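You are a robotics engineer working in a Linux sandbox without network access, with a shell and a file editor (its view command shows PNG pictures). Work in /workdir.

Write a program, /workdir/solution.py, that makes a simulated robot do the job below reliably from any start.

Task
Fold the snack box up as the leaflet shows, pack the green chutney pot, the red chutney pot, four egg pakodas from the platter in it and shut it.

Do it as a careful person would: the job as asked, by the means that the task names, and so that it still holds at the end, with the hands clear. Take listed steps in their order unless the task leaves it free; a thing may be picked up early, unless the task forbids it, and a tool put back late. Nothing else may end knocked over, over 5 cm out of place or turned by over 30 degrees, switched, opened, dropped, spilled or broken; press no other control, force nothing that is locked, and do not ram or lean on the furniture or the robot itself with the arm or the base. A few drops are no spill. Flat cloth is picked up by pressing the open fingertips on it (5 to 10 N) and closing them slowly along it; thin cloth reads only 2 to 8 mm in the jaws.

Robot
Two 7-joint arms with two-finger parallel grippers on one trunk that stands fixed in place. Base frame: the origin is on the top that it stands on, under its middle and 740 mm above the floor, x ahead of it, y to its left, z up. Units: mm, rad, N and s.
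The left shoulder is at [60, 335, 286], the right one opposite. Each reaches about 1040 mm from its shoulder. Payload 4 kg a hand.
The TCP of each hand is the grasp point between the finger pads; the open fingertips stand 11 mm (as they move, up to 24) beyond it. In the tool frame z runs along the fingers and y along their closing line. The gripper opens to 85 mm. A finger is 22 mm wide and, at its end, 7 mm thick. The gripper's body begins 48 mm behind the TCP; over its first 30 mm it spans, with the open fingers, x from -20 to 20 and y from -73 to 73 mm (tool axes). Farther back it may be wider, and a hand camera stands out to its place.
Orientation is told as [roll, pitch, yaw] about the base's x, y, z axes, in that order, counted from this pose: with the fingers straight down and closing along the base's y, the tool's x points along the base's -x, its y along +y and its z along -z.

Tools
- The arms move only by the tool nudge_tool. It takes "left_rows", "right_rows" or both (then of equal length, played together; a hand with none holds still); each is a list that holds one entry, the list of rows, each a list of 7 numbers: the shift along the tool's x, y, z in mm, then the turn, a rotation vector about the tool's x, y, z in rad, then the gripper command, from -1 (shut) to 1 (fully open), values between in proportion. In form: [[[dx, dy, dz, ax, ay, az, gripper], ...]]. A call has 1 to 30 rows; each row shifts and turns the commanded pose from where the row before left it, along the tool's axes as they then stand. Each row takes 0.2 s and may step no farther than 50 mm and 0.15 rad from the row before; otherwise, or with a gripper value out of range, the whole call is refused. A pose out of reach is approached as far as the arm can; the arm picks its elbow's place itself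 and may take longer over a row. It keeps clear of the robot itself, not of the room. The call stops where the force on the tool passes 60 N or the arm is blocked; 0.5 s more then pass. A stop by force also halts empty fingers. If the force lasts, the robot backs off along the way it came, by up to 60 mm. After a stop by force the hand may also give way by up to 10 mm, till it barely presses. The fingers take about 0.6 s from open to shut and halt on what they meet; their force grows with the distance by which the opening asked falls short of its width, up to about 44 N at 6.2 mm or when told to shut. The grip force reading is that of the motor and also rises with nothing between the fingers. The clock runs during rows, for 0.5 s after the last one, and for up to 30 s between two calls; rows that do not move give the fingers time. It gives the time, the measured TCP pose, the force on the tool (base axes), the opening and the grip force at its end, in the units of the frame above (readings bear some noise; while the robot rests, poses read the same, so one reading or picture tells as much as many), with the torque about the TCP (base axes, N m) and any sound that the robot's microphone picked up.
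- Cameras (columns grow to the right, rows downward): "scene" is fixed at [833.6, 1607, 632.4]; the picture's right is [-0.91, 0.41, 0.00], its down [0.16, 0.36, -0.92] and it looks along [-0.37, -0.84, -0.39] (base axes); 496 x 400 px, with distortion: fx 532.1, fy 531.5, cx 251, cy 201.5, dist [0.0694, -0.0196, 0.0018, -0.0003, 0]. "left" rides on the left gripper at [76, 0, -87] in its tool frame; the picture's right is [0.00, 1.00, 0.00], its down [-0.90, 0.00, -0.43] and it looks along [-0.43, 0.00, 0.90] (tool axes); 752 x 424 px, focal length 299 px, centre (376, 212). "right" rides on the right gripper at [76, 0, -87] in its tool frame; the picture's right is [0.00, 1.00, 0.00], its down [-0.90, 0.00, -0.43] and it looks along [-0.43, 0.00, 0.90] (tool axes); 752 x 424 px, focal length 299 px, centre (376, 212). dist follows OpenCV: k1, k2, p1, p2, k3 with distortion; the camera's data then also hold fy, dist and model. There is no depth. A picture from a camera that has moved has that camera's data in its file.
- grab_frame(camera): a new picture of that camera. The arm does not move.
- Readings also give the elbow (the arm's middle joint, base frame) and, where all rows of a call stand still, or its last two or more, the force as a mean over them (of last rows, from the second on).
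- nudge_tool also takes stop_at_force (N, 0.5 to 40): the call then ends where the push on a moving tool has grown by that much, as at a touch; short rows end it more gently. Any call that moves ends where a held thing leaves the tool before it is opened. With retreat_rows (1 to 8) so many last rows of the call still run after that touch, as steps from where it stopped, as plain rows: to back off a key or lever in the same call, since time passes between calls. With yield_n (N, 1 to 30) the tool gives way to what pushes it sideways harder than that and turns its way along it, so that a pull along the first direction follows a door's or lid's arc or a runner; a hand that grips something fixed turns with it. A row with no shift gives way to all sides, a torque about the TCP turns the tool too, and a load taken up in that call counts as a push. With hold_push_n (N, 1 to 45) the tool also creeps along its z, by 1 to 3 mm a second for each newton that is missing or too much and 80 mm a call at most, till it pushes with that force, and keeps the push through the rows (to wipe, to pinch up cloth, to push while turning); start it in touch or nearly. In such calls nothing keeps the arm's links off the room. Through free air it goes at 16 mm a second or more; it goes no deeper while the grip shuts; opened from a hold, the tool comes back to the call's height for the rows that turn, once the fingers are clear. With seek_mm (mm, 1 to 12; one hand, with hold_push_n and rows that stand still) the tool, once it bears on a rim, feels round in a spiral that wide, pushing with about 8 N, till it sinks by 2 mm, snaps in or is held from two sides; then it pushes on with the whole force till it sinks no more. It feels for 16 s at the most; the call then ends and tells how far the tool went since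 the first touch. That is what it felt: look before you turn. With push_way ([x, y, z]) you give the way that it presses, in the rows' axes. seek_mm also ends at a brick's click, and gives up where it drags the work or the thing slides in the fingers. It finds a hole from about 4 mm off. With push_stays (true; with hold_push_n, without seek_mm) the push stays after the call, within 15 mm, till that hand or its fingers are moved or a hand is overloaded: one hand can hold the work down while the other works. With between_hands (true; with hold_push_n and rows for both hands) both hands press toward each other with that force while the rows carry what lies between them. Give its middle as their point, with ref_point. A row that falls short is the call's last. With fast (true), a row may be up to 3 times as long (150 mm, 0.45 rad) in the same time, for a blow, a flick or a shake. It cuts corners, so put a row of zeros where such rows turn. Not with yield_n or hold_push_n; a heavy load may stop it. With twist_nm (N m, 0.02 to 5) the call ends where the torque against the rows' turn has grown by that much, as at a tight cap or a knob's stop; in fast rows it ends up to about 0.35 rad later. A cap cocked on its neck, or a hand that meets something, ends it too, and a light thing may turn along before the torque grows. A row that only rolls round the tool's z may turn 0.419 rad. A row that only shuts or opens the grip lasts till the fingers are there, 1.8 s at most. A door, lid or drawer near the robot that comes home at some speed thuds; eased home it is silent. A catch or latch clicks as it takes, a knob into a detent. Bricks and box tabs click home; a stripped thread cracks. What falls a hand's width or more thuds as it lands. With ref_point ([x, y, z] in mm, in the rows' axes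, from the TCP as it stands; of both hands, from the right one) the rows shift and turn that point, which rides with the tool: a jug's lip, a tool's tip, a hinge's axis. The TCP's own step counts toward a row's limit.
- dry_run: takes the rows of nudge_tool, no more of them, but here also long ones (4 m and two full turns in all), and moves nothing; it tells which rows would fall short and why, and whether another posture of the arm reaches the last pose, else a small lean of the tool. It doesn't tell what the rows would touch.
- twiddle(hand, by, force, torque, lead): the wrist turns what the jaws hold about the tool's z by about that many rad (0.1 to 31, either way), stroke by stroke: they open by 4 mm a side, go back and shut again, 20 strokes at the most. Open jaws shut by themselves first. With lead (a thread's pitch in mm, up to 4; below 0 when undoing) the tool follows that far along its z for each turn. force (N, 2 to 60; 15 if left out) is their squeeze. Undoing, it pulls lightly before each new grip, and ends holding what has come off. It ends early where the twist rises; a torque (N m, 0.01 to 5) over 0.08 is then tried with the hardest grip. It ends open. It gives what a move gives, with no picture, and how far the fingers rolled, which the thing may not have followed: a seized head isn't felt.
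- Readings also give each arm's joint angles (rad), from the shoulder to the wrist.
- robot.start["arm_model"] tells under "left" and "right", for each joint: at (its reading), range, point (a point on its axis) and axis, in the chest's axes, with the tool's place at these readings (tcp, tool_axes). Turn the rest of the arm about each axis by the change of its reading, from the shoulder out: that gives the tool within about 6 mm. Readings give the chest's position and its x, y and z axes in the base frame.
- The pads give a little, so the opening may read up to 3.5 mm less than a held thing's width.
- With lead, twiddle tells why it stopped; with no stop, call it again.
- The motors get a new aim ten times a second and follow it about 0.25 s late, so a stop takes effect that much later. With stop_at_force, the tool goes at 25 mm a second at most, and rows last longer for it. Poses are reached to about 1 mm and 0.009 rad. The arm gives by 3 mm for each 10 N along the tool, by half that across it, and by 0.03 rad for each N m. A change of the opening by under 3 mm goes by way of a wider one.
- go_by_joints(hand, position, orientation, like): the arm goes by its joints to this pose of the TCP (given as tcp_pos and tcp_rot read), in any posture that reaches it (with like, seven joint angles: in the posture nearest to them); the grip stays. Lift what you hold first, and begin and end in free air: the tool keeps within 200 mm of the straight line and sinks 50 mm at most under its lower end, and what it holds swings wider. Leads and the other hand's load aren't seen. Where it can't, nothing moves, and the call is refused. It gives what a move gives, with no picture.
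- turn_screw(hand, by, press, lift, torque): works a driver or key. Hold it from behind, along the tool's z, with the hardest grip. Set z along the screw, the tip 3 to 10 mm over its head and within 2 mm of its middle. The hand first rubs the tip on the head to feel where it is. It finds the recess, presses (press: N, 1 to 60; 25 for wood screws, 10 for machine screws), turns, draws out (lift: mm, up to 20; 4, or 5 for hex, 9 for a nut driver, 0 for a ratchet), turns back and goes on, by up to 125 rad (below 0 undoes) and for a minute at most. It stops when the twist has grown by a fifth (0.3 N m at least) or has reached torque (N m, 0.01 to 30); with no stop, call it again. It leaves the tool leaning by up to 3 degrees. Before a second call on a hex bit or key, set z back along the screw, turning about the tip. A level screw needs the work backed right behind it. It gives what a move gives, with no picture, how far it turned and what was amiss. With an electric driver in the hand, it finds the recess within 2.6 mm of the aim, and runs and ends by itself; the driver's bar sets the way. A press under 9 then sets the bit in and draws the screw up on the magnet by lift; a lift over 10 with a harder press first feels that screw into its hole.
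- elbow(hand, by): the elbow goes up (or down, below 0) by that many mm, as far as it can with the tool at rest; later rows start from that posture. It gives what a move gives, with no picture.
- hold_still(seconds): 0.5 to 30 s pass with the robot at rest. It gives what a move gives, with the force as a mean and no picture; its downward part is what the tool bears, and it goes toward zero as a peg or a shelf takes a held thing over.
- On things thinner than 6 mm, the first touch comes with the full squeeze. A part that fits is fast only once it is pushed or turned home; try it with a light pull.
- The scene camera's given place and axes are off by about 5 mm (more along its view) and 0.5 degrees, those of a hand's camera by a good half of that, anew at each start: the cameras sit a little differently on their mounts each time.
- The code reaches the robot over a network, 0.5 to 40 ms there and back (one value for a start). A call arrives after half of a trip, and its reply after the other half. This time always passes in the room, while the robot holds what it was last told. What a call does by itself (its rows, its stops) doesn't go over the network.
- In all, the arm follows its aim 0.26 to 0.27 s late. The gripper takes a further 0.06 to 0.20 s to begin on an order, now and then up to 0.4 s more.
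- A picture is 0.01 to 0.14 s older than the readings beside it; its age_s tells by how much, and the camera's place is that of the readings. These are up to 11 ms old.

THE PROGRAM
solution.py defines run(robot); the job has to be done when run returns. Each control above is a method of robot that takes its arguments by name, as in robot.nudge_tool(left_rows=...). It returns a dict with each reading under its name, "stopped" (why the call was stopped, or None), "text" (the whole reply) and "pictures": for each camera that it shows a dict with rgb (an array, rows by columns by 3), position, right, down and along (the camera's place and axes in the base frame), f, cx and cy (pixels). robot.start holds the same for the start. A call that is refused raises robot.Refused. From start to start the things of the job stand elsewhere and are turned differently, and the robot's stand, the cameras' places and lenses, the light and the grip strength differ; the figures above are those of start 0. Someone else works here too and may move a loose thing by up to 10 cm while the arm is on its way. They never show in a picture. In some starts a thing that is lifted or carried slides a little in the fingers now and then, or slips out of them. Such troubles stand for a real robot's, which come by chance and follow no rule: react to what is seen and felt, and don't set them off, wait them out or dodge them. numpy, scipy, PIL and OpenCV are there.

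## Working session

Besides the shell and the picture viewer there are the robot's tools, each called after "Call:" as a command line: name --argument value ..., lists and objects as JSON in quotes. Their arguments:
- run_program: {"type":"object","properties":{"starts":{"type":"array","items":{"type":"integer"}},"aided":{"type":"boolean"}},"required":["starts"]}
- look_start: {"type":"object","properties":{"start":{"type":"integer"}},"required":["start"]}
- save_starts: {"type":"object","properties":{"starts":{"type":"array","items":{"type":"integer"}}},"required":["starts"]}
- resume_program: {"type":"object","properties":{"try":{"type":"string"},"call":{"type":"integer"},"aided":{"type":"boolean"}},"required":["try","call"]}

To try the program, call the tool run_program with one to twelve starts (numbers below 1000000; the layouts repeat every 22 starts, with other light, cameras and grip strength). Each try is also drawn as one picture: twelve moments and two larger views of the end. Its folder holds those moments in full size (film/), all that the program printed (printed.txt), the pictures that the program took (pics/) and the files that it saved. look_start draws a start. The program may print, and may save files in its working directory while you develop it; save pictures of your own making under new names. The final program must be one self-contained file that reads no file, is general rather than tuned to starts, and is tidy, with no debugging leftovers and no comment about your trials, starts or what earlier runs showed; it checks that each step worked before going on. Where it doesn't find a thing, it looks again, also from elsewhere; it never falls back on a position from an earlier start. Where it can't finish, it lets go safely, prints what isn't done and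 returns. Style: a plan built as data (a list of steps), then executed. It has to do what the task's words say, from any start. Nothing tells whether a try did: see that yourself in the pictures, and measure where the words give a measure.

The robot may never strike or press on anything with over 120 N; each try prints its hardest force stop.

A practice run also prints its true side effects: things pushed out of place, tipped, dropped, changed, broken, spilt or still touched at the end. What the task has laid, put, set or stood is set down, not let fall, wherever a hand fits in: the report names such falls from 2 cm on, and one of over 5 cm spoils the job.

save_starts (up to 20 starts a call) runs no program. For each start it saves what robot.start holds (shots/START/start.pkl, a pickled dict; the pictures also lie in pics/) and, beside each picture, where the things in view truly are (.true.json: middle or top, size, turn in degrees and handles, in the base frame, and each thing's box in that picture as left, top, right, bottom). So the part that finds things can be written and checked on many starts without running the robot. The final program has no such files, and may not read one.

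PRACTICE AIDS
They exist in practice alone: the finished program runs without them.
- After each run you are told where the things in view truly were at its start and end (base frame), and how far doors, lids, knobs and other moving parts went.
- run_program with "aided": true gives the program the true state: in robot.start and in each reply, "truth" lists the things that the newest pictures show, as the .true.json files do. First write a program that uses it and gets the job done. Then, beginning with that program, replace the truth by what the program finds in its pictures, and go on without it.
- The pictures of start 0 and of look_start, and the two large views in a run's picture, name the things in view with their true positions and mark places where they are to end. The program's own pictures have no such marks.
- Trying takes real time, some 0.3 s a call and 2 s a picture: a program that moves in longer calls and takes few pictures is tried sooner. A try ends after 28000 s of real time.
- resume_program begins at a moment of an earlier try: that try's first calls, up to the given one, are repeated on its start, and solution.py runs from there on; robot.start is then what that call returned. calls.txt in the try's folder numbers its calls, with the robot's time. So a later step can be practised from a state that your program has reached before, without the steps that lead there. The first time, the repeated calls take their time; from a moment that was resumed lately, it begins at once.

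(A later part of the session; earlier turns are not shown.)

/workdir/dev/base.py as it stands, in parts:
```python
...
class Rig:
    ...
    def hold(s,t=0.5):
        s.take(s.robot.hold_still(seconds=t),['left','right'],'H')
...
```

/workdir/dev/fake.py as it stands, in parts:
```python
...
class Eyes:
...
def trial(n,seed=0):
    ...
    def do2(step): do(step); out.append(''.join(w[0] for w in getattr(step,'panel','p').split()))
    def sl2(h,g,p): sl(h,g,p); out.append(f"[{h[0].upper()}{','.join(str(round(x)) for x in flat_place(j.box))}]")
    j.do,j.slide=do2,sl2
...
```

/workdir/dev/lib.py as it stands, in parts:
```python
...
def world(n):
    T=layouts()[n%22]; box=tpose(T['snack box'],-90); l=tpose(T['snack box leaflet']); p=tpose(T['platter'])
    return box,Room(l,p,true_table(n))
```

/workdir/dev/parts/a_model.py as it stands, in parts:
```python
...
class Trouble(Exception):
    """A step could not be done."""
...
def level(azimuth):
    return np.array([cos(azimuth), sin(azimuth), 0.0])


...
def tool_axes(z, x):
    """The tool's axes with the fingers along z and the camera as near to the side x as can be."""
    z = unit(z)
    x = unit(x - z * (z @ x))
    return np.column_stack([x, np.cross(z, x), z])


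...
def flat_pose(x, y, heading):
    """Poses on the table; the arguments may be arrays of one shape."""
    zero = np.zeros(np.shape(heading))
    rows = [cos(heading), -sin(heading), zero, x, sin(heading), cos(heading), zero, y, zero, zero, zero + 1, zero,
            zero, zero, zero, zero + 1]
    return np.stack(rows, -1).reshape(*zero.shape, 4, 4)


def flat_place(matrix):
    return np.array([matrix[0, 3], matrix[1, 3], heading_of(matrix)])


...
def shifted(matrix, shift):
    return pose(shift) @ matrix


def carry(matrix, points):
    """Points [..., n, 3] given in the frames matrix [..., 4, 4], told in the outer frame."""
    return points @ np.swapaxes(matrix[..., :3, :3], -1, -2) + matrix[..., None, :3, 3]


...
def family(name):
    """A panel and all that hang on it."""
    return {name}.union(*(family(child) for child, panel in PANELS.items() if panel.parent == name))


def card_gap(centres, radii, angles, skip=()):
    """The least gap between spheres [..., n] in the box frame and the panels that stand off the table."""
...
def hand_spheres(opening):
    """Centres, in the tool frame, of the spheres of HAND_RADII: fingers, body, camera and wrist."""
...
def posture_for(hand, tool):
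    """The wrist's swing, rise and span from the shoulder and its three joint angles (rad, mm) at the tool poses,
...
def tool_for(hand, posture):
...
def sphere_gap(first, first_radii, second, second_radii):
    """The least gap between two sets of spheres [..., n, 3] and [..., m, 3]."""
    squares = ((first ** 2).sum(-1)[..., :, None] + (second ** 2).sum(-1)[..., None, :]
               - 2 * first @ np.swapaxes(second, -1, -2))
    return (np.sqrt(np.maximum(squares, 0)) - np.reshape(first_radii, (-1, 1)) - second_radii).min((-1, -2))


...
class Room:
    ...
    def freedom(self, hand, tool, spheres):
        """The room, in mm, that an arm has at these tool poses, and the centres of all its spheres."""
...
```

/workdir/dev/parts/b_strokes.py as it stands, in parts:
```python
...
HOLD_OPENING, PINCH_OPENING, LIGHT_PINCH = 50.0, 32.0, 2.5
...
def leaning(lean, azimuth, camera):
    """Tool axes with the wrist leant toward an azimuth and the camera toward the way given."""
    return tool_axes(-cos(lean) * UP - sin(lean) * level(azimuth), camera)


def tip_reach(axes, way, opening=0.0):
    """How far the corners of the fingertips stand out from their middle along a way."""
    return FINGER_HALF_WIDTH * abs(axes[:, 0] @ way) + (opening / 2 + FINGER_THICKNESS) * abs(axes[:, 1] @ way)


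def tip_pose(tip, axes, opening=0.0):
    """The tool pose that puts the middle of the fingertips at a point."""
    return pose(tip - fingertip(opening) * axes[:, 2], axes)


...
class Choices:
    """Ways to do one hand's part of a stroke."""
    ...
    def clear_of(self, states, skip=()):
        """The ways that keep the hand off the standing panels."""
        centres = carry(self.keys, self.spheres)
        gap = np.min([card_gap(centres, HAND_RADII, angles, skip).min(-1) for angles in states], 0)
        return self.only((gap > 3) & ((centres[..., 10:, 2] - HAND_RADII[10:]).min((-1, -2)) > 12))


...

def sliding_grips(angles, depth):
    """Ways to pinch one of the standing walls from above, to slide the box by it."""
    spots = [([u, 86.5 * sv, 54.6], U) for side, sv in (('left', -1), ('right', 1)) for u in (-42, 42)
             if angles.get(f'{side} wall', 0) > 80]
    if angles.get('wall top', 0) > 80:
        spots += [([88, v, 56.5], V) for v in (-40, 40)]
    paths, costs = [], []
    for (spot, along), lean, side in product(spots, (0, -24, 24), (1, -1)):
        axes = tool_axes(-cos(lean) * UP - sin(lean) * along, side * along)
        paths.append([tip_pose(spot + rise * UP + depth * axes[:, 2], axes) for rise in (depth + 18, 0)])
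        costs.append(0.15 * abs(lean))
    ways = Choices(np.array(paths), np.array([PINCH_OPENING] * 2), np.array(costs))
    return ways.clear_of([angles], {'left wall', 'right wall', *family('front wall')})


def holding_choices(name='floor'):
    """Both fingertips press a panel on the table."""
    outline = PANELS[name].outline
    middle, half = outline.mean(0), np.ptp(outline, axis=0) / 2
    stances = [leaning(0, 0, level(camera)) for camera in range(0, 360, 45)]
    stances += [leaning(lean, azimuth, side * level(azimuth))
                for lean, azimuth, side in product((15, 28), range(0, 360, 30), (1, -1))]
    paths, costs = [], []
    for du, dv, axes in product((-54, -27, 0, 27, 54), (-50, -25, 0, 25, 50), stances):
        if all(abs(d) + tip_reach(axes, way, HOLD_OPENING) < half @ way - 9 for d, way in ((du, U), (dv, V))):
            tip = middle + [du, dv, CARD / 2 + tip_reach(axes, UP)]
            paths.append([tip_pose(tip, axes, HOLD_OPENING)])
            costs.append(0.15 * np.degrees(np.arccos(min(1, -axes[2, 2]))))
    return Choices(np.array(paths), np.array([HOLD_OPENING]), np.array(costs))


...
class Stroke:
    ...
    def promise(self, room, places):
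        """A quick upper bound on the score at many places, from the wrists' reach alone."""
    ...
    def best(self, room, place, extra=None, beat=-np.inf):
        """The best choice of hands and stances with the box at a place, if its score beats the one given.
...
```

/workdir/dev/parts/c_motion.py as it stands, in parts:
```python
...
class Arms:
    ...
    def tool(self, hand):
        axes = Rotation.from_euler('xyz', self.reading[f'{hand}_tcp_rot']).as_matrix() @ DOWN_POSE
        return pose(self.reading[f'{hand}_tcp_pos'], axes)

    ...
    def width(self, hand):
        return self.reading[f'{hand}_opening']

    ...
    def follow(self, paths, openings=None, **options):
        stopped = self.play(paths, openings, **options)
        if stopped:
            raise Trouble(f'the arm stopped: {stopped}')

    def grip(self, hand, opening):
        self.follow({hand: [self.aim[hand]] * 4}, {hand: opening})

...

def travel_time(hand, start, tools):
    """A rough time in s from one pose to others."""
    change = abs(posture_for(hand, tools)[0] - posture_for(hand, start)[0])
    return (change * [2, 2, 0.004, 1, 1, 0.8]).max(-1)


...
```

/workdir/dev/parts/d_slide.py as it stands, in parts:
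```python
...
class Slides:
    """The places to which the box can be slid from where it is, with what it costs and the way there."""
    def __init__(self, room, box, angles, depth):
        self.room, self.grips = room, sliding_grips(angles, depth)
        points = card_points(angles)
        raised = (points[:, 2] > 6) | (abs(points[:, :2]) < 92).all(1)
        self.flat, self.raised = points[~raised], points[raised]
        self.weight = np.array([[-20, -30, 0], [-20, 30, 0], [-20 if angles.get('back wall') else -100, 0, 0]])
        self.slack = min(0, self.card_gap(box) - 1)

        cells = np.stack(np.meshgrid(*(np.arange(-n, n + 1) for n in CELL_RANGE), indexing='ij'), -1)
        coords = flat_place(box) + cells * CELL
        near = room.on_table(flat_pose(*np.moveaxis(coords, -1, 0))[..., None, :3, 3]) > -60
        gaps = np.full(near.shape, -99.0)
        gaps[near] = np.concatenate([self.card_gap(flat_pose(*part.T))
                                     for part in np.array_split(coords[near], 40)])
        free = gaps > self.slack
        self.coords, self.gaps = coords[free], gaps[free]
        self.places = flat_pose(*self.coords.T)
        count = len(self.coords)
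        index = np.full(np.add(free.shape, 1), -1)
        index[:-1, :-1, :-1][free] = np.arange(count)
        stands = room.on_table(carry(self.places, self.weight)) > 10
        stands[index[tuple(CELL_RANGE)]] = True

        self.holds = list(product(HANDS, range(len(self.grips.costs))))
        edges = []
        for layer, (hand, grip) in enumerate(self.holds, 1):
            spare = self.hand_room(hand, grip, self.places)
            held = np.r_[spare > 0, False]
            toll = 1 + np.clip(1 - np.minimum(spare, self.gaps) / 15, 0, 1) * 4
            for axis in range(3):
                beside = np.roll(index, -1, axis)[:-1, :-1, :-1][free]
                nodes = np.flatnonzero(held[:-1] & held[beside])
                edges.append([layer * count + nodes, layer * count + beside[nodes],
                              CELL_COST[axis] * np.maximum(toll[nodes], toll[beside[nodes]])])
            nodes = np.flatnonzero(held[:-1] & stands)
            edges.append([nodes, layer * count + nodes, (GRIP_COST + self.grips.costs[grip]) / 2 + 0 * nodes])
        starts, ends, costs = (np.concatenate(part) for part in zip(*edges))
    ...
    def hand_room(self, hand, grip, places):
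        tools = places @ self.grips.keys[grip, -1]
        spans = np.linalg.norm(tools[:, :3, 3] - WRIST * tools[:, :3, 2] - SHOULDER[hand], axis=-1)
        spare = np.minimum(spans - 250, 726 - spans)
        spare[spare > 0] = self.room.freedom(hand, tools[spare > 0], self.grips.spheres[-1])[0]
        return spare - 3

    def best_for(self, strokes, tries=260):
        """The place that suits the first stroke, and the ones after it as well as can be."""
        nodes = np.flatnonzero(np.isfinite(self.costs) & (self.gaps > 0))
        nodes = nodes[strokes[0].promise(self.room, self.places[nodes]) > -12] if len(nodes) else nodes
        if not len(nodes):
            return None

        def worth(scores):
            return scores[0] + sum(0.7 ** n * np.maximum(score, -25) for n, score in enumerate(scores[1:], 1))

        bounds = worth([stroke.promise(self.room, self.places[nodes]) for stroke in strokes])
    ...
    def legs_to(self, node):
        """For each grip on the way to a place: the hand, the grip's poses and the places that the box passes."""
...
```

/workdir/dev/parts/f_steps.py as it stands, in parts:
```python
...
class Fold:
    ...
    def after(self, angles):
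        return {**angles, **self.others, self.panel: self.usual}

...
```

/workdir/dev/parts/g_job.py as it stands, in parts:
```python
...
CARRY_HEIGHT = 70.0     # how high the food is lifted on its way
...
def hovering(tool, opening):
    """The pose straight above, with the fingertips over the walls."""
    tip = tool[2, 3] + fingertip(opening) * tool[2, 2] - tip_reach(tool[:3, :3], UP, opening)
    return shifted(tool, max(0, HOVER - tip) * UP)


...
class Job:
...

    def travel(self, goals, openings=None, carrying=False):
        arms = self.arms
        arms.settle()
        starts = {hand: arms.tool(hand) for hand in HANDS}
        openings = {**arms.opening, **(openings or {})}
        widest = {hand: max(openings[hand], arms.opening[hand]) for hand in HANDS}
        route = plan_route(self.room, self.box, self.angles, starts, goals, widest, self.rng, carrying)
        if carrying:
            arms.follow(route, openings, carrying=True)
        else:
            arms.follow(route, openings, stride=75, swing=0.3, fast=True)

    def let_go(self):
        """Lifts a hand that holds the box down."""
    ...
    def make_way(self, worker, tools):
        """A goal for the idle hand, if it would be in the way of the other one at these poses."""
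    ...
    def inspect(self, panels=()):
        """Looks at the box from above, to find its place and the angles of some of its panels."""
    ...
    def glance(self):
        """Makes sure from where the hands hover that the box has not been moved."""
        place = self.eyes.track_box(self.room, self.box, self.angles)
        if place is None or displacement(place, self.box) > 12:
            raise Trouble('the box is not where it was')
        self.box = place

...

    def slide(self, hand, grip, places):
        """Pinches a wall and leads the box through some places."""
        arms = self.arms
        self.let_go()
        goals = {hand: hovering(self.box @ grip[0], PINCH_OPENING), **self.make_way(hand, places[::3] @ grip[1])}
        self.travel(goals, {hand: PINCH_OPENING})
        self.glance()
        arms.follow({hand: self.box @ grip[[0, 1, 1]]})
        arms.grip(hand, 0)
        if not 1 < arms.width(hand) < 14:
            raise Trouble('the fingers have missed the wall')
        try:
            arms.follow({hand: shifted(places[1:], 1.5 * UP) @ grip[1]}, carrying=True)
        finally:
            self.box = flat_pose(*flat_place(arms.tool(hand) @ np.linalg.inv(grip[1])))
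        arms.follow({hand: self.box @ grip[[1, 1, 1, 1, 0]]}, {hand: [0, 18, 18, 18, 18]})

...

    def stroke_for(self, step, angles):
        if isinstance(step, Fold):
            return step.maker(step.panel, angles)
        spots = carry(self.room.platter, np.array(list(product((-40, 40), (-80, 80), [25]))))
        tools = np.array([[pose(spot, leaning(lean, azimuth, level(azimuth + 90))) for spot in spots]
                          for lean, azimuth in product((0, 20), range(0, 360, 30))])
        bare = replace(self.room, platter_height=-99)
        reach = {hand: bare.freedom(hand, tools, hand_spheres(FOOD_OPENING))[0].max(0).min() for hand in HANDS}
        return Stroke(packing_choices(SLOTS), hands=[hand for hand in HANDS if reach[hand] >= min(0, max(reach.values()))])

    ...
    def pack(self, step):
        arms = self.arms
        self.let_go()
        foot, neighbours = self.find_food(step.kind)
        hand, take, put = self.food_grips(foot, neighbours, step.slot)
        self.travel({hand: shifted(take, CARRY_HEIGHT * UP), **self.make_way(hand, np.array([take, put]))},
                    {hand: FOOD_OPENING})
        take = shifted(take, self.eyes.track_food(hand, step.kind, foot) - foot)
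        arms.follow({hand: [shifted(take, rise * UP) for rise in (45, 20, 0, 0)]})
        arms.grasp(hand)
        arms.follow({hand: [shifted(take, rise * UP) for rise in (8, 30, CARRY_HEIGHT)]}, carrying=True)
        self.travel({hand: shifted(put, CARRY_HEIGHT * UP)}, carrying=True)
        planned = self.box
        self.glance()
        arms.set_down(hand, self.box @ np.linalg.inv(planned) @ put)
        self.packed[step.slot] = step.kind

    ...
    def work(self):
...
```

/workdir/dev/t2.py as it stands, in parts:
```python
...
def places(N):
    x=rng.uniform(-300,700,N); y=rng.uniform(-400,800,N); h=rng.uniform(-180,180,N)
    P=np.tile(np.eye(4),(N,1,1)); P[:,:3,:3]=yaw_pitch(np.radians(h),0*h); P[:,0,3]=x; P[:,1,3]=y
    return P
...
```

```bash
cd /workdir && export OMP_NUM_THREADS=1 && (python dev/fake.py 0 1 2 3 4 5 6 7 8 9 10 > /tmp/f0.txt 2>&1 & python dev/fake.py 11 12 13 14 15 16 17 18 19 20 21 > /tmp/f1.txt 2>&1; wait); cat /tmp/f0.txt /tmp/f1.txt
```

```text
0 ok sim 514s cpu 37s lw [L395,420,22] rw rfe lfe iw fw [L335,400,16] fw lbe [L395,420,10] lw rbe rw [L215,420,-170] [R255,340,-152] lf bw p p p p p p l
pack egg pakoda 4 of 4: there is no free way for the hands
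1 ok sim 510s cpu 46s rw [R223,193,-108] lw lfe rfe iw fw fw rbe [R243,293,108] [R223,373,78] lbe rw lw lf bw [R223,53,174] p p p p p p l
2 ok sim 501s cpu 30s lw [L239,428,46] rw rfe lfe iw fw [R279,348,34] fw lbe lf [L259,268,-110] lw rbe rw bw [L339,468,-80] p p p p p p l
3 ok sim 473s cpu 24s lw [L307,372,11] rw rfe lfe iw fw fw lbe [L507,352,-13] lw rw lf rbe bw p p p p p p [L287,452,-61] l
raise the left wall: there is no free way for the hands
turn the right front ear in: there is no free way for the hands
turn the left back ear in: there is no free way for the hands
turn the left back ear in: there is no free way for the hands
turn the left back ear in: there is no free way for the hands
turn the left back ear in: there is no free way for the hands
4 FAIL could not turn the left back ear in sim 326s cpu 32s lw [R202,-158,74] rw lfe rfe iw fw fw lf [L-38,-198,128] [L-38,-458,-136] [R242,-518,146] [R242,-498,2] lw
5 ok sim 486s cpu 30s lw [R307,380,37] rw rfe lfe iw fw [R307,340,31] fw lbe lf [L247,280,-113] lw rbe rw bw [L367,440,-95] p p p p p p l
crease the lid's flap: there is no place for the box where the hands have room
crease the lid's flap: there is no place for the box where the hands have room
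crease the lid's flap: there is no place for the box where the hands have room
crease the lid's flap: there is no place for the box where the hands have room
6 FAIL could not crease the lid's flap sim 291s cpu 35s lw [R245,321,2] rw lfe rfe iw fw fw [R405,341,8] lbe rw rbe lw
Traceback (most recent call last):
  File "/workdir/dev/fake.py", line 41, in <module>
    for a in sys.argv[1:]: trial(*map(int,a.split(':')))
                           ~~~~~^^^^^^^^^^^^^^^^^^^^^^^^
  File "/workdir/dev/fake.py", line 37, in trial
    try: j.work(); res='ok'
         ~~~~~~^^
  File "/tmp/built_1000.py", line 1556, in work
    self.do(step)
    ~~~~~~~^^^^^^
  File "/workdir/dev/fake.py", line 34, in do2
    def do2(step): do(step); out.append(''.join(w[0] for w in getattr(step,'panel','p').split()))
                   ~~^^^^^^
  File "/tmp/built_1000.py", line 1546, in do
    self.move_for(self.strokes_ahead(step))
    ~~~~~~~~~~~~~^^^^^^^^^^^^^^^^^^^^^^^^^^
  File "/tmp/built_1000.py", line 1353, in move_for
    slides = Slides(self.room, self.box, self.angles, 18 if self.packed else 26)
  File "/tmp/built_1000.py", line 905, in __init__
    self.room, self.grips = room, sliding_grips(angles, depth)
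                                  ~~~~~~~~~~~~~^^^^^^^^^^^^^^^
  File "/tmp/built_1000.py", line 597, in sliding_grips
    ways = Choices(np.array(paths), np.array([PINCH_OPENING] * 2), np.array(costs))
  File "<string>", line 7, in __init__
  File "/tmp/built_1000.py", line 435, in __post_init__
    self.keys = self.paths[:, moments]
                ~~~~~~~~~~^^^^^^^^^^^^
IndexError: too many indices for array: array is 1-dimensional, but 2 were indexed
11 ok sim 490s cpu 28s lw [L353,363,31] rw rfe lfe iw fw [R393,383,7] fw lbe rbe lw rw [L293,283,-155] lf bw p p p p p p l
12 ok sim 468s cpu 28s lw [R257,318,7] rw rfe lfe iw fw fw [R437,358,25] lbe lf lw rw rbe [L357,298,25] bw p p p p p p l
crease the left wing: there is no free way for the hands
crease the left wing: there is no free way for the hands
crease the left wing: there is no free way for the hands
crease the left wing: there is no free way for the hands
13 FAIL could not crease the left wing sim 238s cpu 30s lw [L334,434,19] rw rfe lfe iw fw [L274,294,19] fw lbe lf
14 ok sim 494s cpu 28s lw [L255,441,56] rw rfe [L315,421,20] lfe iw fw fw lbe [L235,281,-112] lw lf rbe rw bw [L335,481,-82] p p p p p p l
Traceback (most recent call last):
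  File "/workdir/dev/fake.py", line 41, in <module>
    for a in sys.argv[1:]: trial(*map(int,a.split(':')))
                           ~~~~~^^^^^^^^^^^^^^^^^^^^^^^^
  File "/workdir/dev/fake.py", line 37, in trial
    try: j.work(); res='ok'
         ~~~~~~^^
  File "/tmp/built_1000.py", line 1556, in work
    self.do(step)
    ~~~~~~~^^^^^^
  File "/workdir/dev/fake.py", line 34, in do2
    def do2(step): do(step); out.append(''.join(w[0] for w in getattr(step,'panel','p').split()))
                   ~~^^^^^^
  File "/tmp/built_1000.py", line 1546, in do
    self.move_for(self.strokes_ahead(step))
    ~~~~~~~~~~~~~^^^^^^^^^^^^^^^^^^^^^^^^^^
  File "/tmp/built_1000.py", line 1353, in move_for
    slides = Slides(self.room, self.box, self.angles, 18 if self.packed else 26)
  File "/tmp/built_1000.py", line 905, in __init__
    self.room, self.grips = room, sliding_grips(angles, depth)
                                  ~~~~~~~~~~~~~^^^^^^^^^^^^^^^
  File "/tmp/built_1000.py", line 597, in sliding_grips
    ways = Choices(np.array(paths), np.array([PINCH_OPENING] * 2), np.array(costs))
  File "<string>", line 7, in __init__
  File "/tmp/built_1000.py", line 435, in __post_init__
    self.keys = self.paths[:, moments]
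                ~~~~~~~~~~^^^^^^^^^^^^
IndexError: too many indices for array: array is 1-dimensional, but 2 were indexed
```

```bash
cd /workdir && cat > /tmp/dbg1.py <<'EOF'
exec(open('/workdir/dev/fake.py').read().split("if __name__")[0])
_pr=plan_route
def plan_route(room,box,angles,starts,goals,openings,rng,carrying):
    try: return _pr(room,box,angles,starts,goals,openings,rng,carrying)
    except NoWay:
        for h in HANDS:
            for nm,T in (('start',starts[h]),('goal',goals.get(h))):
                if T is None: continue
                p,r=posture_for(h,T); print('  ',h,nm,T[:3,3],np.round(p,2).tolist(),round(float(r)),'free',round(float(room.freedom(h,T,hand_spheres(openings[h]))[0])))
        pickle.dump((room,box,angles,starts,goals,openings,dict(ELBOW_SWIVEL)),open(f'/tmp/noway_{time.time():.0f}.pkl','wb')) if 0 else 0
        raise
for a in sys.argv[1:]: trial(*map(int,a.split(':')))
EOF
export OMP_NUM_THREADS=1; (python /tmp/dbg1.py 4 > /tmp/f0.txt 2>&1 & python /tmp/dbg1.py 13 1 > /tmp/f1.txt 2>&1; wait); cat /tmp/f0.txt /tmp/f1.txt
```

```text
   left start [380.5 498.2 332.1] [0.48, 0.78, 507.41, 0.0, 1.37, -2.66] 36 free 36
   left goal [148.2 -87.9  95.4] [-1.67, 0.17, 477.3, 0.53, 0.99, 0.76] 126 free 42
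   right start [376.2   1.5 309.9] [0.81, 0.63, 566.6, 0.0, 1.38, -2.33] 85 free 64
   right goal [315.  -97.1  95.3] [0.96, 0.13, 498.27, -0.25, 1.26, -1.87] 110 free 60
raise the left wall: there is no free way for the hands
   left start [ 251.4 -132.2  276.1] [-1.07, 0.51, 603.75, -0.17, 1.46, -0.51] 81 free 81
   left goal [132.6 -21.1  97.1] [-1.29, 0.31, 393.06, -0.14, 0.68, -0.1] 80 free 25
   right start [ 181.7 -121.3  102.8] [1.33, 0.4, 297.78, -0.38, 0.63, -0.68] 48 free 48
   right goal [ 238.7 -137.6   94.8] [0.69, 0.31, 349.52, 0.16, 0.76, 0.31] 91 free 43
turn the right front ear in: there is no free way for the hands
   left start [ -21.8 -473.8  103.4] [-1.8, 0.13, 704.73, 0.4, 1.04, -0.93] 21 free 21
   left goal [ 240.8 -463.3   95.4] [-1.31, 0.12, 676.59, -0.16, 0.75, -2.82] 12 free 12
   right start [ 129.5 -525.2  270.4] [-1.22, 0.82, 393.08, -0.0, 1.33, 0.36] 68 free 68
   right goal [ 135.1 -611.2   96.6] [-1.11, 0.4, 291.72, -0.47, 0.43, -1.48] 42 free 42
turn the left back ear in: there is no free way for the hands
   left start [ -21.8 -473.8  110.4] [-1.8, 0.14, 705.67, 0.39, 1.06, -0.93] 20 free 20
   left goal [ 240.8 -463.3   95.4] [-1.31, 0.12, 676.59, -0.16, 0.75, -2.82] 12 free 12
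   right start [ 200.8 -538.6  275.8] [-1.17, 0.8, 407.95, 0.17, 1.28, 0.33] 84 free 84
   right goal [ 135.1 -611.2   96.6] [-1.11, 0.4, 291.72, -0.47, 0.43, -1.48] 42 free 42
turn the left back ear in: there is no free way for the hands
   left start [ -21.8 -473.8  110.4] [-1.8, 0.14, 705.67, 0.39, 1.06, -0.93] 20 free 20
   left goal [ 240.8 -463.3   95.4] [-1.31, 0.12, 676.59, -0.16, 0.75, -2.82] 12 free 12
   right start [ 200.8 -538.6  275.8] [-1.17, 0.8, 407.95, 0.17, 1.28, 0.33] 84 free 84
   right goal [ 135.1 -611.2   96.6] [-1.11, 0.4, 291.72, -0.47, 0.43, -1.48] 42 free 42
turn the left back ear in: there is no free way for the hands
   left start [ -21.8 -473.8  110.4] [-1.8, 0.14, 705.67, 0.39, 1.06, -0.93] 20 free 20
   left goal [ 240.8 -463.3   95.4] [-1.31, 0.12, 676.59, -0.16, 0.75, -2.82] 12 free 12
   right start [ 200.8 -538.6  275.8] [-1.17, 0.8, 407.95, 0.17, 1.28, 0.33] 84 free 84
   right goal [ 135.1 -611.2   96.6] [-1.11, 0.4, 291.72, -0.47, 0.43, -1.48] 42 free 42
turn the left back ear in: there is no free way for the hands
4 FAIL could not turn the left back ear in sim 326s cpu 33s lw [R202,-158,74] rw lfe rfe iw fw fw lf [L-38,-198,128] [L-38,-458,-136] [R242,-518,146] [R242,-498,2] lw
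   left start [ 96.6 197.6 103.4] [-1.0, 0.32, 285.41, -0.18, 0.82, -0.13] 35 free 35
   left goal [-12.8 221.7  95.4] [-2.5, 0.31, 274.24, 0.2, 0.77, 0.12] 24 free 24
   right start [-33.2 233.  207.6] [2.03, 0.3, 607.72, 0.71, 1.4, 1.97] 90 free 35
   right goal [74.1 72.4 96.3] [1.4, 0.26, 444.49, 1.24, 1.71, 1.54] 44 free 23
crease the left wing: there is no free way for the hands
   left start [218.9 189.3 256.7] [-0.74, 0.63, 425.73, 0.01, 1.46, 0.34] 80 free 80
   left goal [-12.8 221.7  95.4] [-2.5, 0.31, 274.24, 0.2, 0.77, 0.12] 24 free 24
   right start [-33.2 233.  207.6] [2.03, 0.3, 607.72, 0.71, 1.4, 1.97] 90 free 26
   right goal [74.1 72.4 96.3] [1.4, 0.26, 444.49, 1.24, 1.71, 1.54] 44 free 15
crease the left wing: there is no free way for the hands
   left start [218.9 189.3 256.7] [-0.74, 0.63, 425.73, 0.01, 1.46, 0.34] 80 free 80
   left goal [-12.8 221.7  95.4] [-2.5, 0.31, 274.24, 0.2, 0.77, 0.12] 24 free 24
   right start [-33.2 233.  207.6] [2.03, 0.3, 607.72, 0.71, 1.4, 1.97] 90 free 22
   right goal [74.1 72.4 96.3] [1.4, 0.26, 444.49, 1.24, 1.71, 1.54] 44 free 14
crease the left wing: there is no free way for the hands
   left start [218.9 189.3 256.7] [-0.74, 0.63, 425.73, 0.01, 1.46, 0.34] 80 free 80
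   left goal [-12.8 221.7  95.4] [-2.5, 0.31, 274.24, 0.2, 0.77, 0.12] 24 free 24
   right start [-33.2 233.  207.6] [2.03, 0.3, 607.72, 0.71, 1.4, 1.97] 90 free 22
   right goal [74.1 72.4 96.3] [1.4, 0.26, 444.49, 1.24, 1.71, 1.54] 44 free 14
crease the left wing: there is no free way for the hands
13 FAIL could not crease the left wing sim 238s cpu 29s lw [L334,434,19] rw rfe lfe iw fw [L274,294,19] fw lbe lf
   left start [410.5 -80.8 340. ] [-0.86, 0.59, 650.95, -0.0, 1.6, 1.22] 60 free 60
   left goal [ 133.3 -148.9  108.5] [-1.42, 0.27, 502.14, 0.0, 0.85, 2.6] 46 free 44
   right start [156.5 -58.2 242. ] [1.23, 0.55, 467.11, -0.0, 1.41, 2.78] 18 free 18
   right goal [310.9  55.6 260. ] [0.99, 0.55, 540.34, 0.0, 1.23, 1.22] 115 free 115
pack egg pakoda 4 of 4: there is no free way for the hands
1 ok sim 510s cpu 44s rw [R223,193,-108] lw lfe rfe iw fw fw rbe [R243,293,108] [R223,373,78] lbe rw lw lf bw [R223,53,174] p p p p p p l
```

```bash
cd /workdir && python - <<'EOF'
import re
p='dev/parts/c_motion.py'
s=open(p).read()
i=s.index('def travel_time')
s=s[:i]+'''SLOWNESS = np.array([2, 2, 0.004, 1, 1, 0.8])     # s for each unit of a posture's parts


def travel_time(hand, start, tools):
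    """A rough time in s from one pose to others."""
    return (abs(posture_for(hand, tools)[0] - posture_for(hand, start)[0]) * SLOWNESS).max(-1)


class NoWay(Trouble):
    """The hands cannot get there."""


class Route:
    """Finds paths that keep the hands clear of everything. A state holds the postures of both arms."""

    def __init__(self, room, box, angles, openings, free_hands, carrying):
        self.room, self.to_box, self.angles = room, np.linalg.inv(box), angles
        self.spheres = {hand: hand_spheres(openings[hand]) for hand in HANDS}
        self.free_hands, self.carrying, self.needed = free_hands, carrying, 0

    def gaps(self, states):
        bodies, found = [], []
        for hand, postures in zip(HANDS, np.swapaxes(states, 0, 1)):
            tools = tool_for(hand, postures)
            free, body = self.room.freedom(hand, tools, self.spheres[hand])
            bodies.append(body)
            if hand in self.free_hands:
                found += [free, card_gap(carry(self.to_box, body), BODY_RADII, self.angles) - 4,
                          (body[..., 2] - BODY_RADII).min(-1) - 20]
                if hand == self.carrying:
                    found.append(card_gap(carry(self.to_box @ tools, 13 * UP[None]), 22, self.angles))
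        return np.array([*found, sphere_gap(bodies[0], BODY_RADII, bodies[1], BODY_RADII) - 8]).T

    @staticmethod
    def line(start, end, fineness=1):
        """The states after start, a row's time apart."""
        shift = max(np.linalg.norm(np.diff(tool_for(hand, np.array([start[n], end[n]]))[:, :3, 3], axis=0))
                    for n, hand in enumerate(HANDS))
        count = int(max((abs(end - start) * SLOWNESS).max() / 0.2, shift / 55)) + 1
        return np.linspace(start, end, fineness * count + 1)[1:]

    def advance(self, start, end):
        """The states on the line that can be reached, and whether these are all."""
        states = self.line(start, end, 3)
        clear = np.logical_and.accumulate((self.gaps(states) >= self.needed).all(-1))
        return states[clear], clear[-1]

    def search(self, ends, movers, rng, tries):
        """Grows a tree of ways from either end till the two meet; gives the corners of the way found."""
        trees = [[[end]] for end in ends]
        for attempt in range(tries):
            grown, met = trees[attempt % 2], trees[1 - attempt % 2]
            spread = min(0.3 + attempt / 60, 1.3) * np.array([0.5, 0.2, 90, 0.25, 0.25, 0.5])
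            aim = ends[0] + rng.uniform(0, 1, (2, 1)) * (ends[1] - ends[0]) + spread * rng.normal([0, 1, 0, 0, 1, 0], 1, (2, 6))
            way = self.nearest(grown, np.where(movers[:, None], aim, ends[0]))
            moved = movers & (rng.uniform(size=2) < 0.7) if movers.all() else movers
            states, _ = self.advance(way[-1], np.where(moved[:, None], aim, way[-1]))
            if len(states) > 3:
                grown.append(way + [states[-2]])
                rest = self.nearest(met, states[-2])
                if self.advance(states[-2], rest[-1])[1]:
                    return (grown[-1] + rest[::-1])[::-1 if attempt % 2 else 1]
        return None

    @staticmethod
    def nearest(ways, state):
        return ways[int((((np.array([way[-1] for way in ways]) - state) * SLOWNESS) ** 2).sum((1, 2)).argmin())]

    def shorten(self, corners, rng):
        for _ in range(25):
            first, last = sorted(rng.uniform(0, len(corners) - 1, 2))
            cut = [corners[int(at)] + at % 1 * (corners[int(at) + 1] - corners[int(at)]) for at in (first, last)]
            if int(first) < int(last) and self.advance(*cut)[1]:
                corners = corners[:int(first) + 1] + cut + corners[int(last) + 1:]
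        way, at = corners[:1], 0
        while at < len(corners) - 1:
            at = next((to for to in range(len(corners) - 1, at + 1, -1) if self.advance(corners[at], corners[to])[1]),
                      at + 1)
            way.append(corners[at])
        return way

    def plan(self, starts, goals, rng):
        """The paths to the goals. A free hand that has no goal moves only if it must let the other one pass."""
        ends = np.array([[posture_for(hand, tools[hand])[0] for hand in HANDS] for tools in (starts, starts | goals)])
        self.needed = np.minimum(self.gaps(ends).min(0) - 3, 0)
        corners = list(ends) if self.advance(*ends)[1] else None
        for hands, tries in ((goals, 120), (self.free_hands, 700)):
            corners = corners or self.search(ends, np.array([hand in hands for hand in HANDS]), rng, tries)
        if corners is None:
            raise NoWay('there is no free way for the hands')
        if len(corners) > 2:
            corners = self.shorten(corners, rng)
        states = np.vstack([self.line(start, end) for start, end in zip(corners, corners[1:])])
        return {hand: tool_for(hand, states[:, n]) for n, hand in enumerate(HANDS)
                if hand in goals or np.ptp(states[:, n], axis=0).max() > 1e-6}
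'''
open(p,'w').write(s)
p='dev/parts/g_job.py'
s=open(p).read()
s=s.replace('''        route = plan_route(self.room, self.box, self.angles, starts, goals, widest, self.rng, carrying)
''','''        free = [hand for hand in HANDS if hand in goals or starts[hand][2, 3] > HOVER + 15 and hand not in arms.pressing]
        route = Route(self.room, self.box, self.angles, widest, free, carrying).plan(starts, goals, self.rng)
''').replace("def travel(self, goals, openings=None, carrying=False):","def travel(self, goals, openings=None, carrying=None):").replace("self.travel({hand: shifted(put, CARRY_HEIGHT * UP)}, carrying=True)","self.travel({hand: shifted(put, CARRY_HEIGHT * UP)}, carrying=hand)")
open(p,'w').write(s)
EOF
cat > /tmp/dbg2.py <<'EOF'
exec(open('/workdir/dev/lib.py').read())
box,room=world(6); ELBOW_SWIVEL['right']=-78
ang={}
for steps in PLAN[:6]:
    for st in steps:
        if st.panel!='lid flap': ang=st.after(ang)
st=PLAN[5][-1]; S=st.maker(st.panel,ang); print(len(S.work.costs),len(S.hold.costs),(S.apart>0).sum(),S.apart.max())
box=flat_pose(405,341,8)
sl=Slides(room,box,ang,26)
nodes=np.flatnonzero(np.isfinite(sl.costs)&(sl.gaps>0)); print(len(sl.costs),len(nodes))
pr=S.promise(room,sl.places[nodes]); print((pr>-12).sum())
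g=np.random.default_rng(0); c=nodes[pr>-12]; res=[]
for n in g.choice(c,400):
    p=S.best(room,sl.places[n]); res.append((p.room if p else -99,sl.costs[n],*sl.coords[n]))
res=np.array(res); print((res[:,0]>0).mean()); print(res[np.argsort(-res[:,0])[:10]])
EOF
export OMP_NUM_THREADS=1; python /tmp/dbg2.py & python dev/fake.py 4 13 1; wait
```

```text
42 316 3848 123.96172622960205
10612 1
0
pack the green chutney pot: there is no free way for the hands
4 ok sim 663s cpu 64s lw [R202,-158,74] rw lfe rfe iw fw fw lf [L-38,-198,128] [L-38,-458,-136] [R242,-518,146] [R242,-498,2] lw lbe [R222,-518,146] [R42,-478,170] rw [R242,-518,80] rbe bw p p p p p p l
13 ok sim 495s cpu 31s lw [L334,434,19] rw rfe lfe iw fw [L274,294,19] fw lbe lf lw [L234,214,-113] rbe rw bw [L334,474,-77] p p p p p p l
1 ok sim 506s cpu 40s rw [R223,193,-108] lw lfe rfe iw fw fw rbe [R243,293,108] [R223,373,78] lbe rw lw lf bw [R223,53,174] p p p p p p lTraceback (most recent call last):
  File "/tmp/dbg2.py", line 13, in <module>
    for n in g.choice(c,400):
             ~~~~~~~~^^^^^^^
  File "numpy/random/_generator.pyx", line 869, in numpy.random._generator.Generator.choice
ValueError: a cannot be empty unless no samples are taken
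```

```bash
cd /workdir && cat >> /tmp/dbg2.py <<'EOF'
EOF
sed -i '/^pr=S.promise/,$d' /tmp/dbg2.py; cat >> /tmp/dbg2.py <<'EOF'
print(sl.slack, sl.card_gap(box), len(sl.grips.costs), np.isfinite(sl.costs).sum())
print([round(float(sl.hand_room(h,g,box[None])[0])) for h,g in sl.holds])
for d in ([20,0,0],[-20,0,0],[0,20,0],[0,-20,0],[0,0,6],[0,0,-6]): print(d,sl.card_gap(flat_pose(*(flat_place(box)+d))))
print(flat_place(room.platter),flat_place(room.leaflet))
EOF
python /tmp/dbg2.py
```

```text
42 316 3848 123.96172622960205
10612 1
-0.6367116813766813 0.3632883186233187 36 1
[33, 19, -32, -32, 31, -12, 8, 7, 7, 7, 5, -13, 27, -15, -63, -63, 33, -29, 21, -20, -57, -57, 21, -29, 42, 20, 34, -26, 37, 37, 41, 41, 35, 35, 31, 39, 34, 25, 33, 25, -20, -20, 6, 6, 7, 7, -80, -80, -86, -86, -31, -31, -151, -151, -130, -130, -65, -65, -204, -204, -59, -59, 30, -26, -153, -153, -120, -120, -25, -25, -219, -219]
[20, 0, 0] -7.7351463409651835
[-20, 0, 0] -7.580159471270235
[0, 20, 0] -14.72923239038414
[0, -20, 0] -15.136575601077382
[0, 0, 6] -25.713366045813522
[0, 0, -6] -5.068452441656245
[523. 595.  15.] [ 436.  105. -151.]
```

```bash
cd /workdir && python - <<'EOF'
p='dev/parts/b_strokes.py'
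s=open(p).read()
i=s.index('def sliding_grips'); j=s.index('def holding_choices')
s=s[:i]+'''def sliding_grips(angles, depth):
    """Ways to pinch one of the standing walls from above, to slide the box by it. With no wall up yet, the open
    fingertips press on the floor instead."""
    spots = [([u, 86.5 * sv, 54.6], U) for side, sv in (('left', -1), ('right', 1)) for u in (-42, 42)
             if angles.get(f'{side} wall', 0) > 80]
    if angles.get('wall top', 0) > 80:
        spots += [([88, v, 56.5], V) for v in (-40, 40)]
    paths, costs = [], []
    for (spot, along), lean, side in product(spots, (0, -24, 24), (1, -1)):
        axes = tool_axes(-cos(lean) * UP - sin(lean) * along, side * along)
        paths.append([tip_pose(spot + rise * UP + depth * axes[:, 2], axes) for rise in (depth + 18, 0)])
        costs.append(0.15 * abs(lean))
    for u, azimuth, lean in product(() if spots else (-40, 40), range(0, 360, 90), (0, -20, 20)):
        axes = leaning(lean, azimuth, level(azimuth))
        paths.append([tip_pose([u, 0, CARD + tip_reach(axes, UP) + rise], axes, HOLD_OPENING) for rise in (20, 0)])
        costs.append(0.15 * abs(lean))
    ways = Choices(np.array(paths), np.full(2, PINCH_OPENING if spots else HOLD_OPENING), np.array(costs))
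    return ways.clear_of([angles], {'left wall', 'right wall', *family('front wall')} if spots else ())


'''+s[j:]
open(p,'w').write(s)
p='dev/parts/d_slide.py'
s=open(p).read()
s=s.replace("self.slack = min(0, self.card_gap(box) - 1)\n","").replace("        \n        cells","\n        cells")
s=s.replace("free = gaps > self.slack","free = gaps > min(0, self.card_gap(box)) - 11")
s=s.replace("toll = 1 + np.clip(1 - np.minimum(spare, self.gaps) / 15, 0, 1) * 4","toll = 1 + 4 * np.clip(1 - np.minimum(spare, self.gaps) / 15, 0, 1) + 3 * np.maximum(-self.gaps, 0)")
s=s.replace("(self.gaps > 0))","(self.gaps > 3))")
open(p,'w').write(s)
p='dev/parts/g_job.py'
s=open(p).read()
i=s.index('    def slide(self'); j=s.index('    def stroke_for')
s=s[:i]+'''    def slide(self, hand, grip, places, opening):
        """Leads the box through some places by a pinched wall, or with the fingertips pressing on its floor."""
        arms, pinching = self.arms, opening == PINCH_OPENING
        self.let_go()
        goals = {hand: hovering(self.box @ grip[0], opening), **self.make_way(hand, places[::3] @ grip[1])}
        self.travel(goals, {hand: opening})
        self.glance()
        arms.follow({hand: self.box @ grip[[0, 1, 1]]})
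        if pinching:
            arms.grip(hand, 0)
            if not 1 < arms.width(hand) < 14:
                raise Trouble('the fingers have missed the wall')
        try:
            arms.follow({hand: shifted(places, (1.5 if pinching else -5) * UP) @ grip[1]}, carrying=pinching)
        finally:
            self.box = flat_pose(*flat_place(arms.tool(hand) @ np.linalg.inv(grip[1])))
        arms.follow({hand: self.box @ grip[[1, 1, 1, 1, 0]]}, {hand: [0, 18, 18, 18, 18] if pinching else opening})

    def move_for(self, strokes):
        """Slides the box to where the hands have room for the first stroke, and if it can be for the next ones."""
        slides = Slides(self.room, self.box, self.angles, 18 if self.packed else 26)
        node = slides.best_for(strokes)
        if node is None:
            raise Trouble('there is no place for the box where the hands have room')
        for leg in slides.legs_to(node):
            self.slide(*leg, slides.grips.openings[0])
            self.inspect()

'''+s[j:]
open(p,'w').write(s)
p='dev/fake.py'
s=open(p).read()
s=s.replace("def sl2(h,g,p): sl(h,g,p)","def sl2(h,g,p,o): sl(h,g,p,o)")
open(p,'w').write(s)
EOF
sed -n 10,24p dev/parts/d_slide.py
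export OMP_NUM_THREADS=1 && (python dev/fake.py 0 2 3 5 6 7 8 9 10 > /tmp/f0.txt 2>&1 & python dev/fake.py 14 15 16 17 18 19 20 21 4 > /tmp/f1.txt 2>&1; wait); cat /tmp/f0.txt /tmp/f1.txt
```

```text
class Slides:
    """The places to which the box can be slid from where it is, with what it costs and the way there."""

    def __init__(self, room, box, angles, depth):
        self.room, self.grips = room, sliding_grips(angles, depth)
        points = card_points(angles)
        raised = (points[:, 2] > 6) | (abs(points[:, :2]) < 92).all(1)
        self.flat, self.raised = points[~raised], points[raised]
        self.weight = np.array([[-20, -30, 0], [-20, 30, 0], [-20 if angles.get('back wall') else -100, 0, 0]])

        cells = np.stack(np.meshgrid(*(np.arange(-n, n + 1) for n in CELL_RANGE), indexing='ij'), -1)
        coords = flat_place(box) + cells * CELL
        near = room.on_table(flat_pose(*np.moveaxis(coords, -1, 0))[..., None, :3, 3]) > -60
        gaps = np.full(near.shape, -99.0)
0 ok sim 496s cpu 34s lw [L395,420,22] rw rfe lfe iw fw [L255,340,28] fw lbe lf lw [L495,420,-26] rbe rw bw p p p p p p [L335,520,-86] l
2 ok sim 500s cpu 27s lw [L239,428,46] rw rfe lfe iw fw [R279,348,34] fw lbe lf [L259,288,-110] lw rbe rw bw [L339,468,-80] p p p p p p l
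3 ok sim 493s cpu 28s lw [L267,392,29] rw rfe lfe iw fw fw lbe lf [L507,352,-13] lw rw rbe bw p p p p p p [L287,452,-61] l
5 ok sim 486s cpu 34s lw [R307,380,37] rw rfe lfe iw fw [R307,340,31] fw lbe lf [L227,260,-125] lw rw rbe bw [L367,440,-95] p p p p p p l
6 ok sim 474s cpu 28s lw [R245,341,2] rw lfe rfe iw fw fw lbe [R405,361,-28] rbe rw lw [L405,321,26] lf bw p p p p p p l
7 ok sim 490s cpu 38s [L282,472,44] lw rw rfe lfe iw fw [L282,332,26] fw lbe lf [L242,292,-112] lw rbe rw bw [L342,492,-94] p p p p p p l
8 ok sim 459s cpu 21s rw lw rfe lfe iw fw fw lbe [L246,254,-98] lw lf rbe rw bw [L346,454,-80] p p p p p p l
9 ok sim 661s cpu 82s lw [L37,-162,107] rw [L37,-162,95] lfe [L-103,-202,137] [L-3,-162,-7] rfe iw fw [L-123,-342,179] [R-43,-482,167] fw rw lf [R197,-542,89] rbe lbe [R197,-502,-7] lw bw p p p p p p [R197,-522,65] l
10 ok sim 469s cpu 23s lw [R259,395,21] rw rfe lfe iw fw fw lbe [L199,255,-117] lw lf rw [L339,415,-27] rbe bw p p p p p p l
14 ok sim 489s cpu 27s lw [L255,441,56] rw rfe [L275,421,26] lfe iw fw fw lbe [L235,281,-118] lf lw rw rbe bw [L335,481,-82] p p p p p p l
15 ok sim 515s cpu 31s [R258,440,39] lw rw rfe lfe iw fw [L298,340,33] fw lbe lf lw [L198,160,-105] rbe rw bw p p p p p p l
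16 ok sim 510s cpu 33s lw [L262,457,43] rw rfe lfe iw fw [L302,337,37] fw lbe lf lw [L242,557,-137] [L222,217,-113] rbe rw bw [L342,497,-95] p p p p p p l
17 ok sim 477s cpu 30s lw [R265,382,21] rw rfe lfe iw fw fw lbe [L245,202,-111] lf rbe rw lw bw [L345,462,-87] p p p p p p l
18 ok sim 483s cpu 28s lw [L261,396,35] rw rfe lfe iw fw fw lbe lf [L181,576,131] lw rw [L301,496,-79] rbe bw p p p p p p l
19 ok sim 479s cpu 37s lw [L293,468,42] rw rfe lfe iw fw [L393,388,6] fw rbe lbe lw rw [L393,348,42] lf [L393,468,-90] bw p p p p p p l
crease the right wing: there is no place for the box where the hands have room
crease the right wing: there is no place for the box where the hands have room
crease the right wing: there is no place for the box where the hands have room
crease the right wing: there is no place for the box where the hands have room
20 FAIL could not crease the right wing sim 305s cpu 32s lw [R239,400,24] rw rfe lfe iw fw fw lbe [L239,600,90] lw lf [L319,440,-24] rbe
21 ok sim 485s cpu 27s rw lw rfe lfe iw fw fw lbe [L234,243,-124] rbe lw rw [R194,243,-106] lf bw [L254,523,-106] p p p p p p l
4 ok sim 478s cpu 25s lw [R222,-98,80] rw lfe rfe iw fw fw lbe lf [R182,42,92] rbe rw lw bw [R282,42,80] p p p p p p l
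```

```bash
cd /workdir && cat > /tmp/dbg2.py <<'EOF'
exec(open('/workdir/dev/lib.py').read())
box,room=world(20); ELBOW_SWIVEL['right']=-78
ang={}
for steps in PLAN[:6]:
    for st in steps:
        if st.panel!='right wing': ang=st.after(ang)
st=PLAN[5][3]; S=st.maker(st.panel,ang); print(len(S.work.costs),len(S.hold.costs),(S.apart>0).sum(),S.apart.max())
for s_ in PLAN[5][2:]:
    for a in ({}, ang):
        a={**a,s_.panel:0}; q=s_.maker(s_.panel,a); print(s_.panel,len(q.work.costs),len(q.hold.costs),(q.apart>0).sum())
box=flat_pose(319,440,-24)
sl=Slides(room,box,ang,26)
nodes=np.flatnonzero(np.isfinite(sl.costs)&(sl.gaps>3)); print(len(sl.costs),len(nodes))
pr=S.promise(room,sl.places[nodes]); print((pr>-12).sum())
g=np.random.default_rng(0); c=nodes[pr>-12]; res=[]
for n in g.choice(c,400):
    p=S.best(room,sl.places[n]); res.append((p.room if p else -99,sl.costs[n],*sl.coords[n]))
res=np.array(res); print((res[:,0]>0).mean()); print(res[np.argsort(-res[:,0])[:10]])
print(flat_place(room.platter),flat_place(room.leaflet))
EOF
python /tmp/dbg2.py
```

```text
42 234 961 74.22819102873875
left wing 42 338 2043
left wing 42 332 1988
right wing 42 338 2043
right wing 42 234 961
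lid flap 42 500 5890
lid flap 42 402 4691
9304 818
8
0.0
[[-99.   34.3 199.  440.   48. ]
 [-99.   33.3 179.  480.   60. ]
 [-99.   33.  159.  500.   66. ]
 [-99.   34.6 159.  460.   60. ]
 [-99.   34.6 159.  460.   60. ]
 [-99.   33.7 139.  480.   66. ]
 [-99.   33.7 139.  480.   66. ]
 [-99.   33.7 139.  480.   66. ]
 [-99.   33.6 139.  480.   72. ]
 [-99.   34.3 199.  440.   48. ]]
[ 487.  594. -141.] [ 364.  145. -140.]
```

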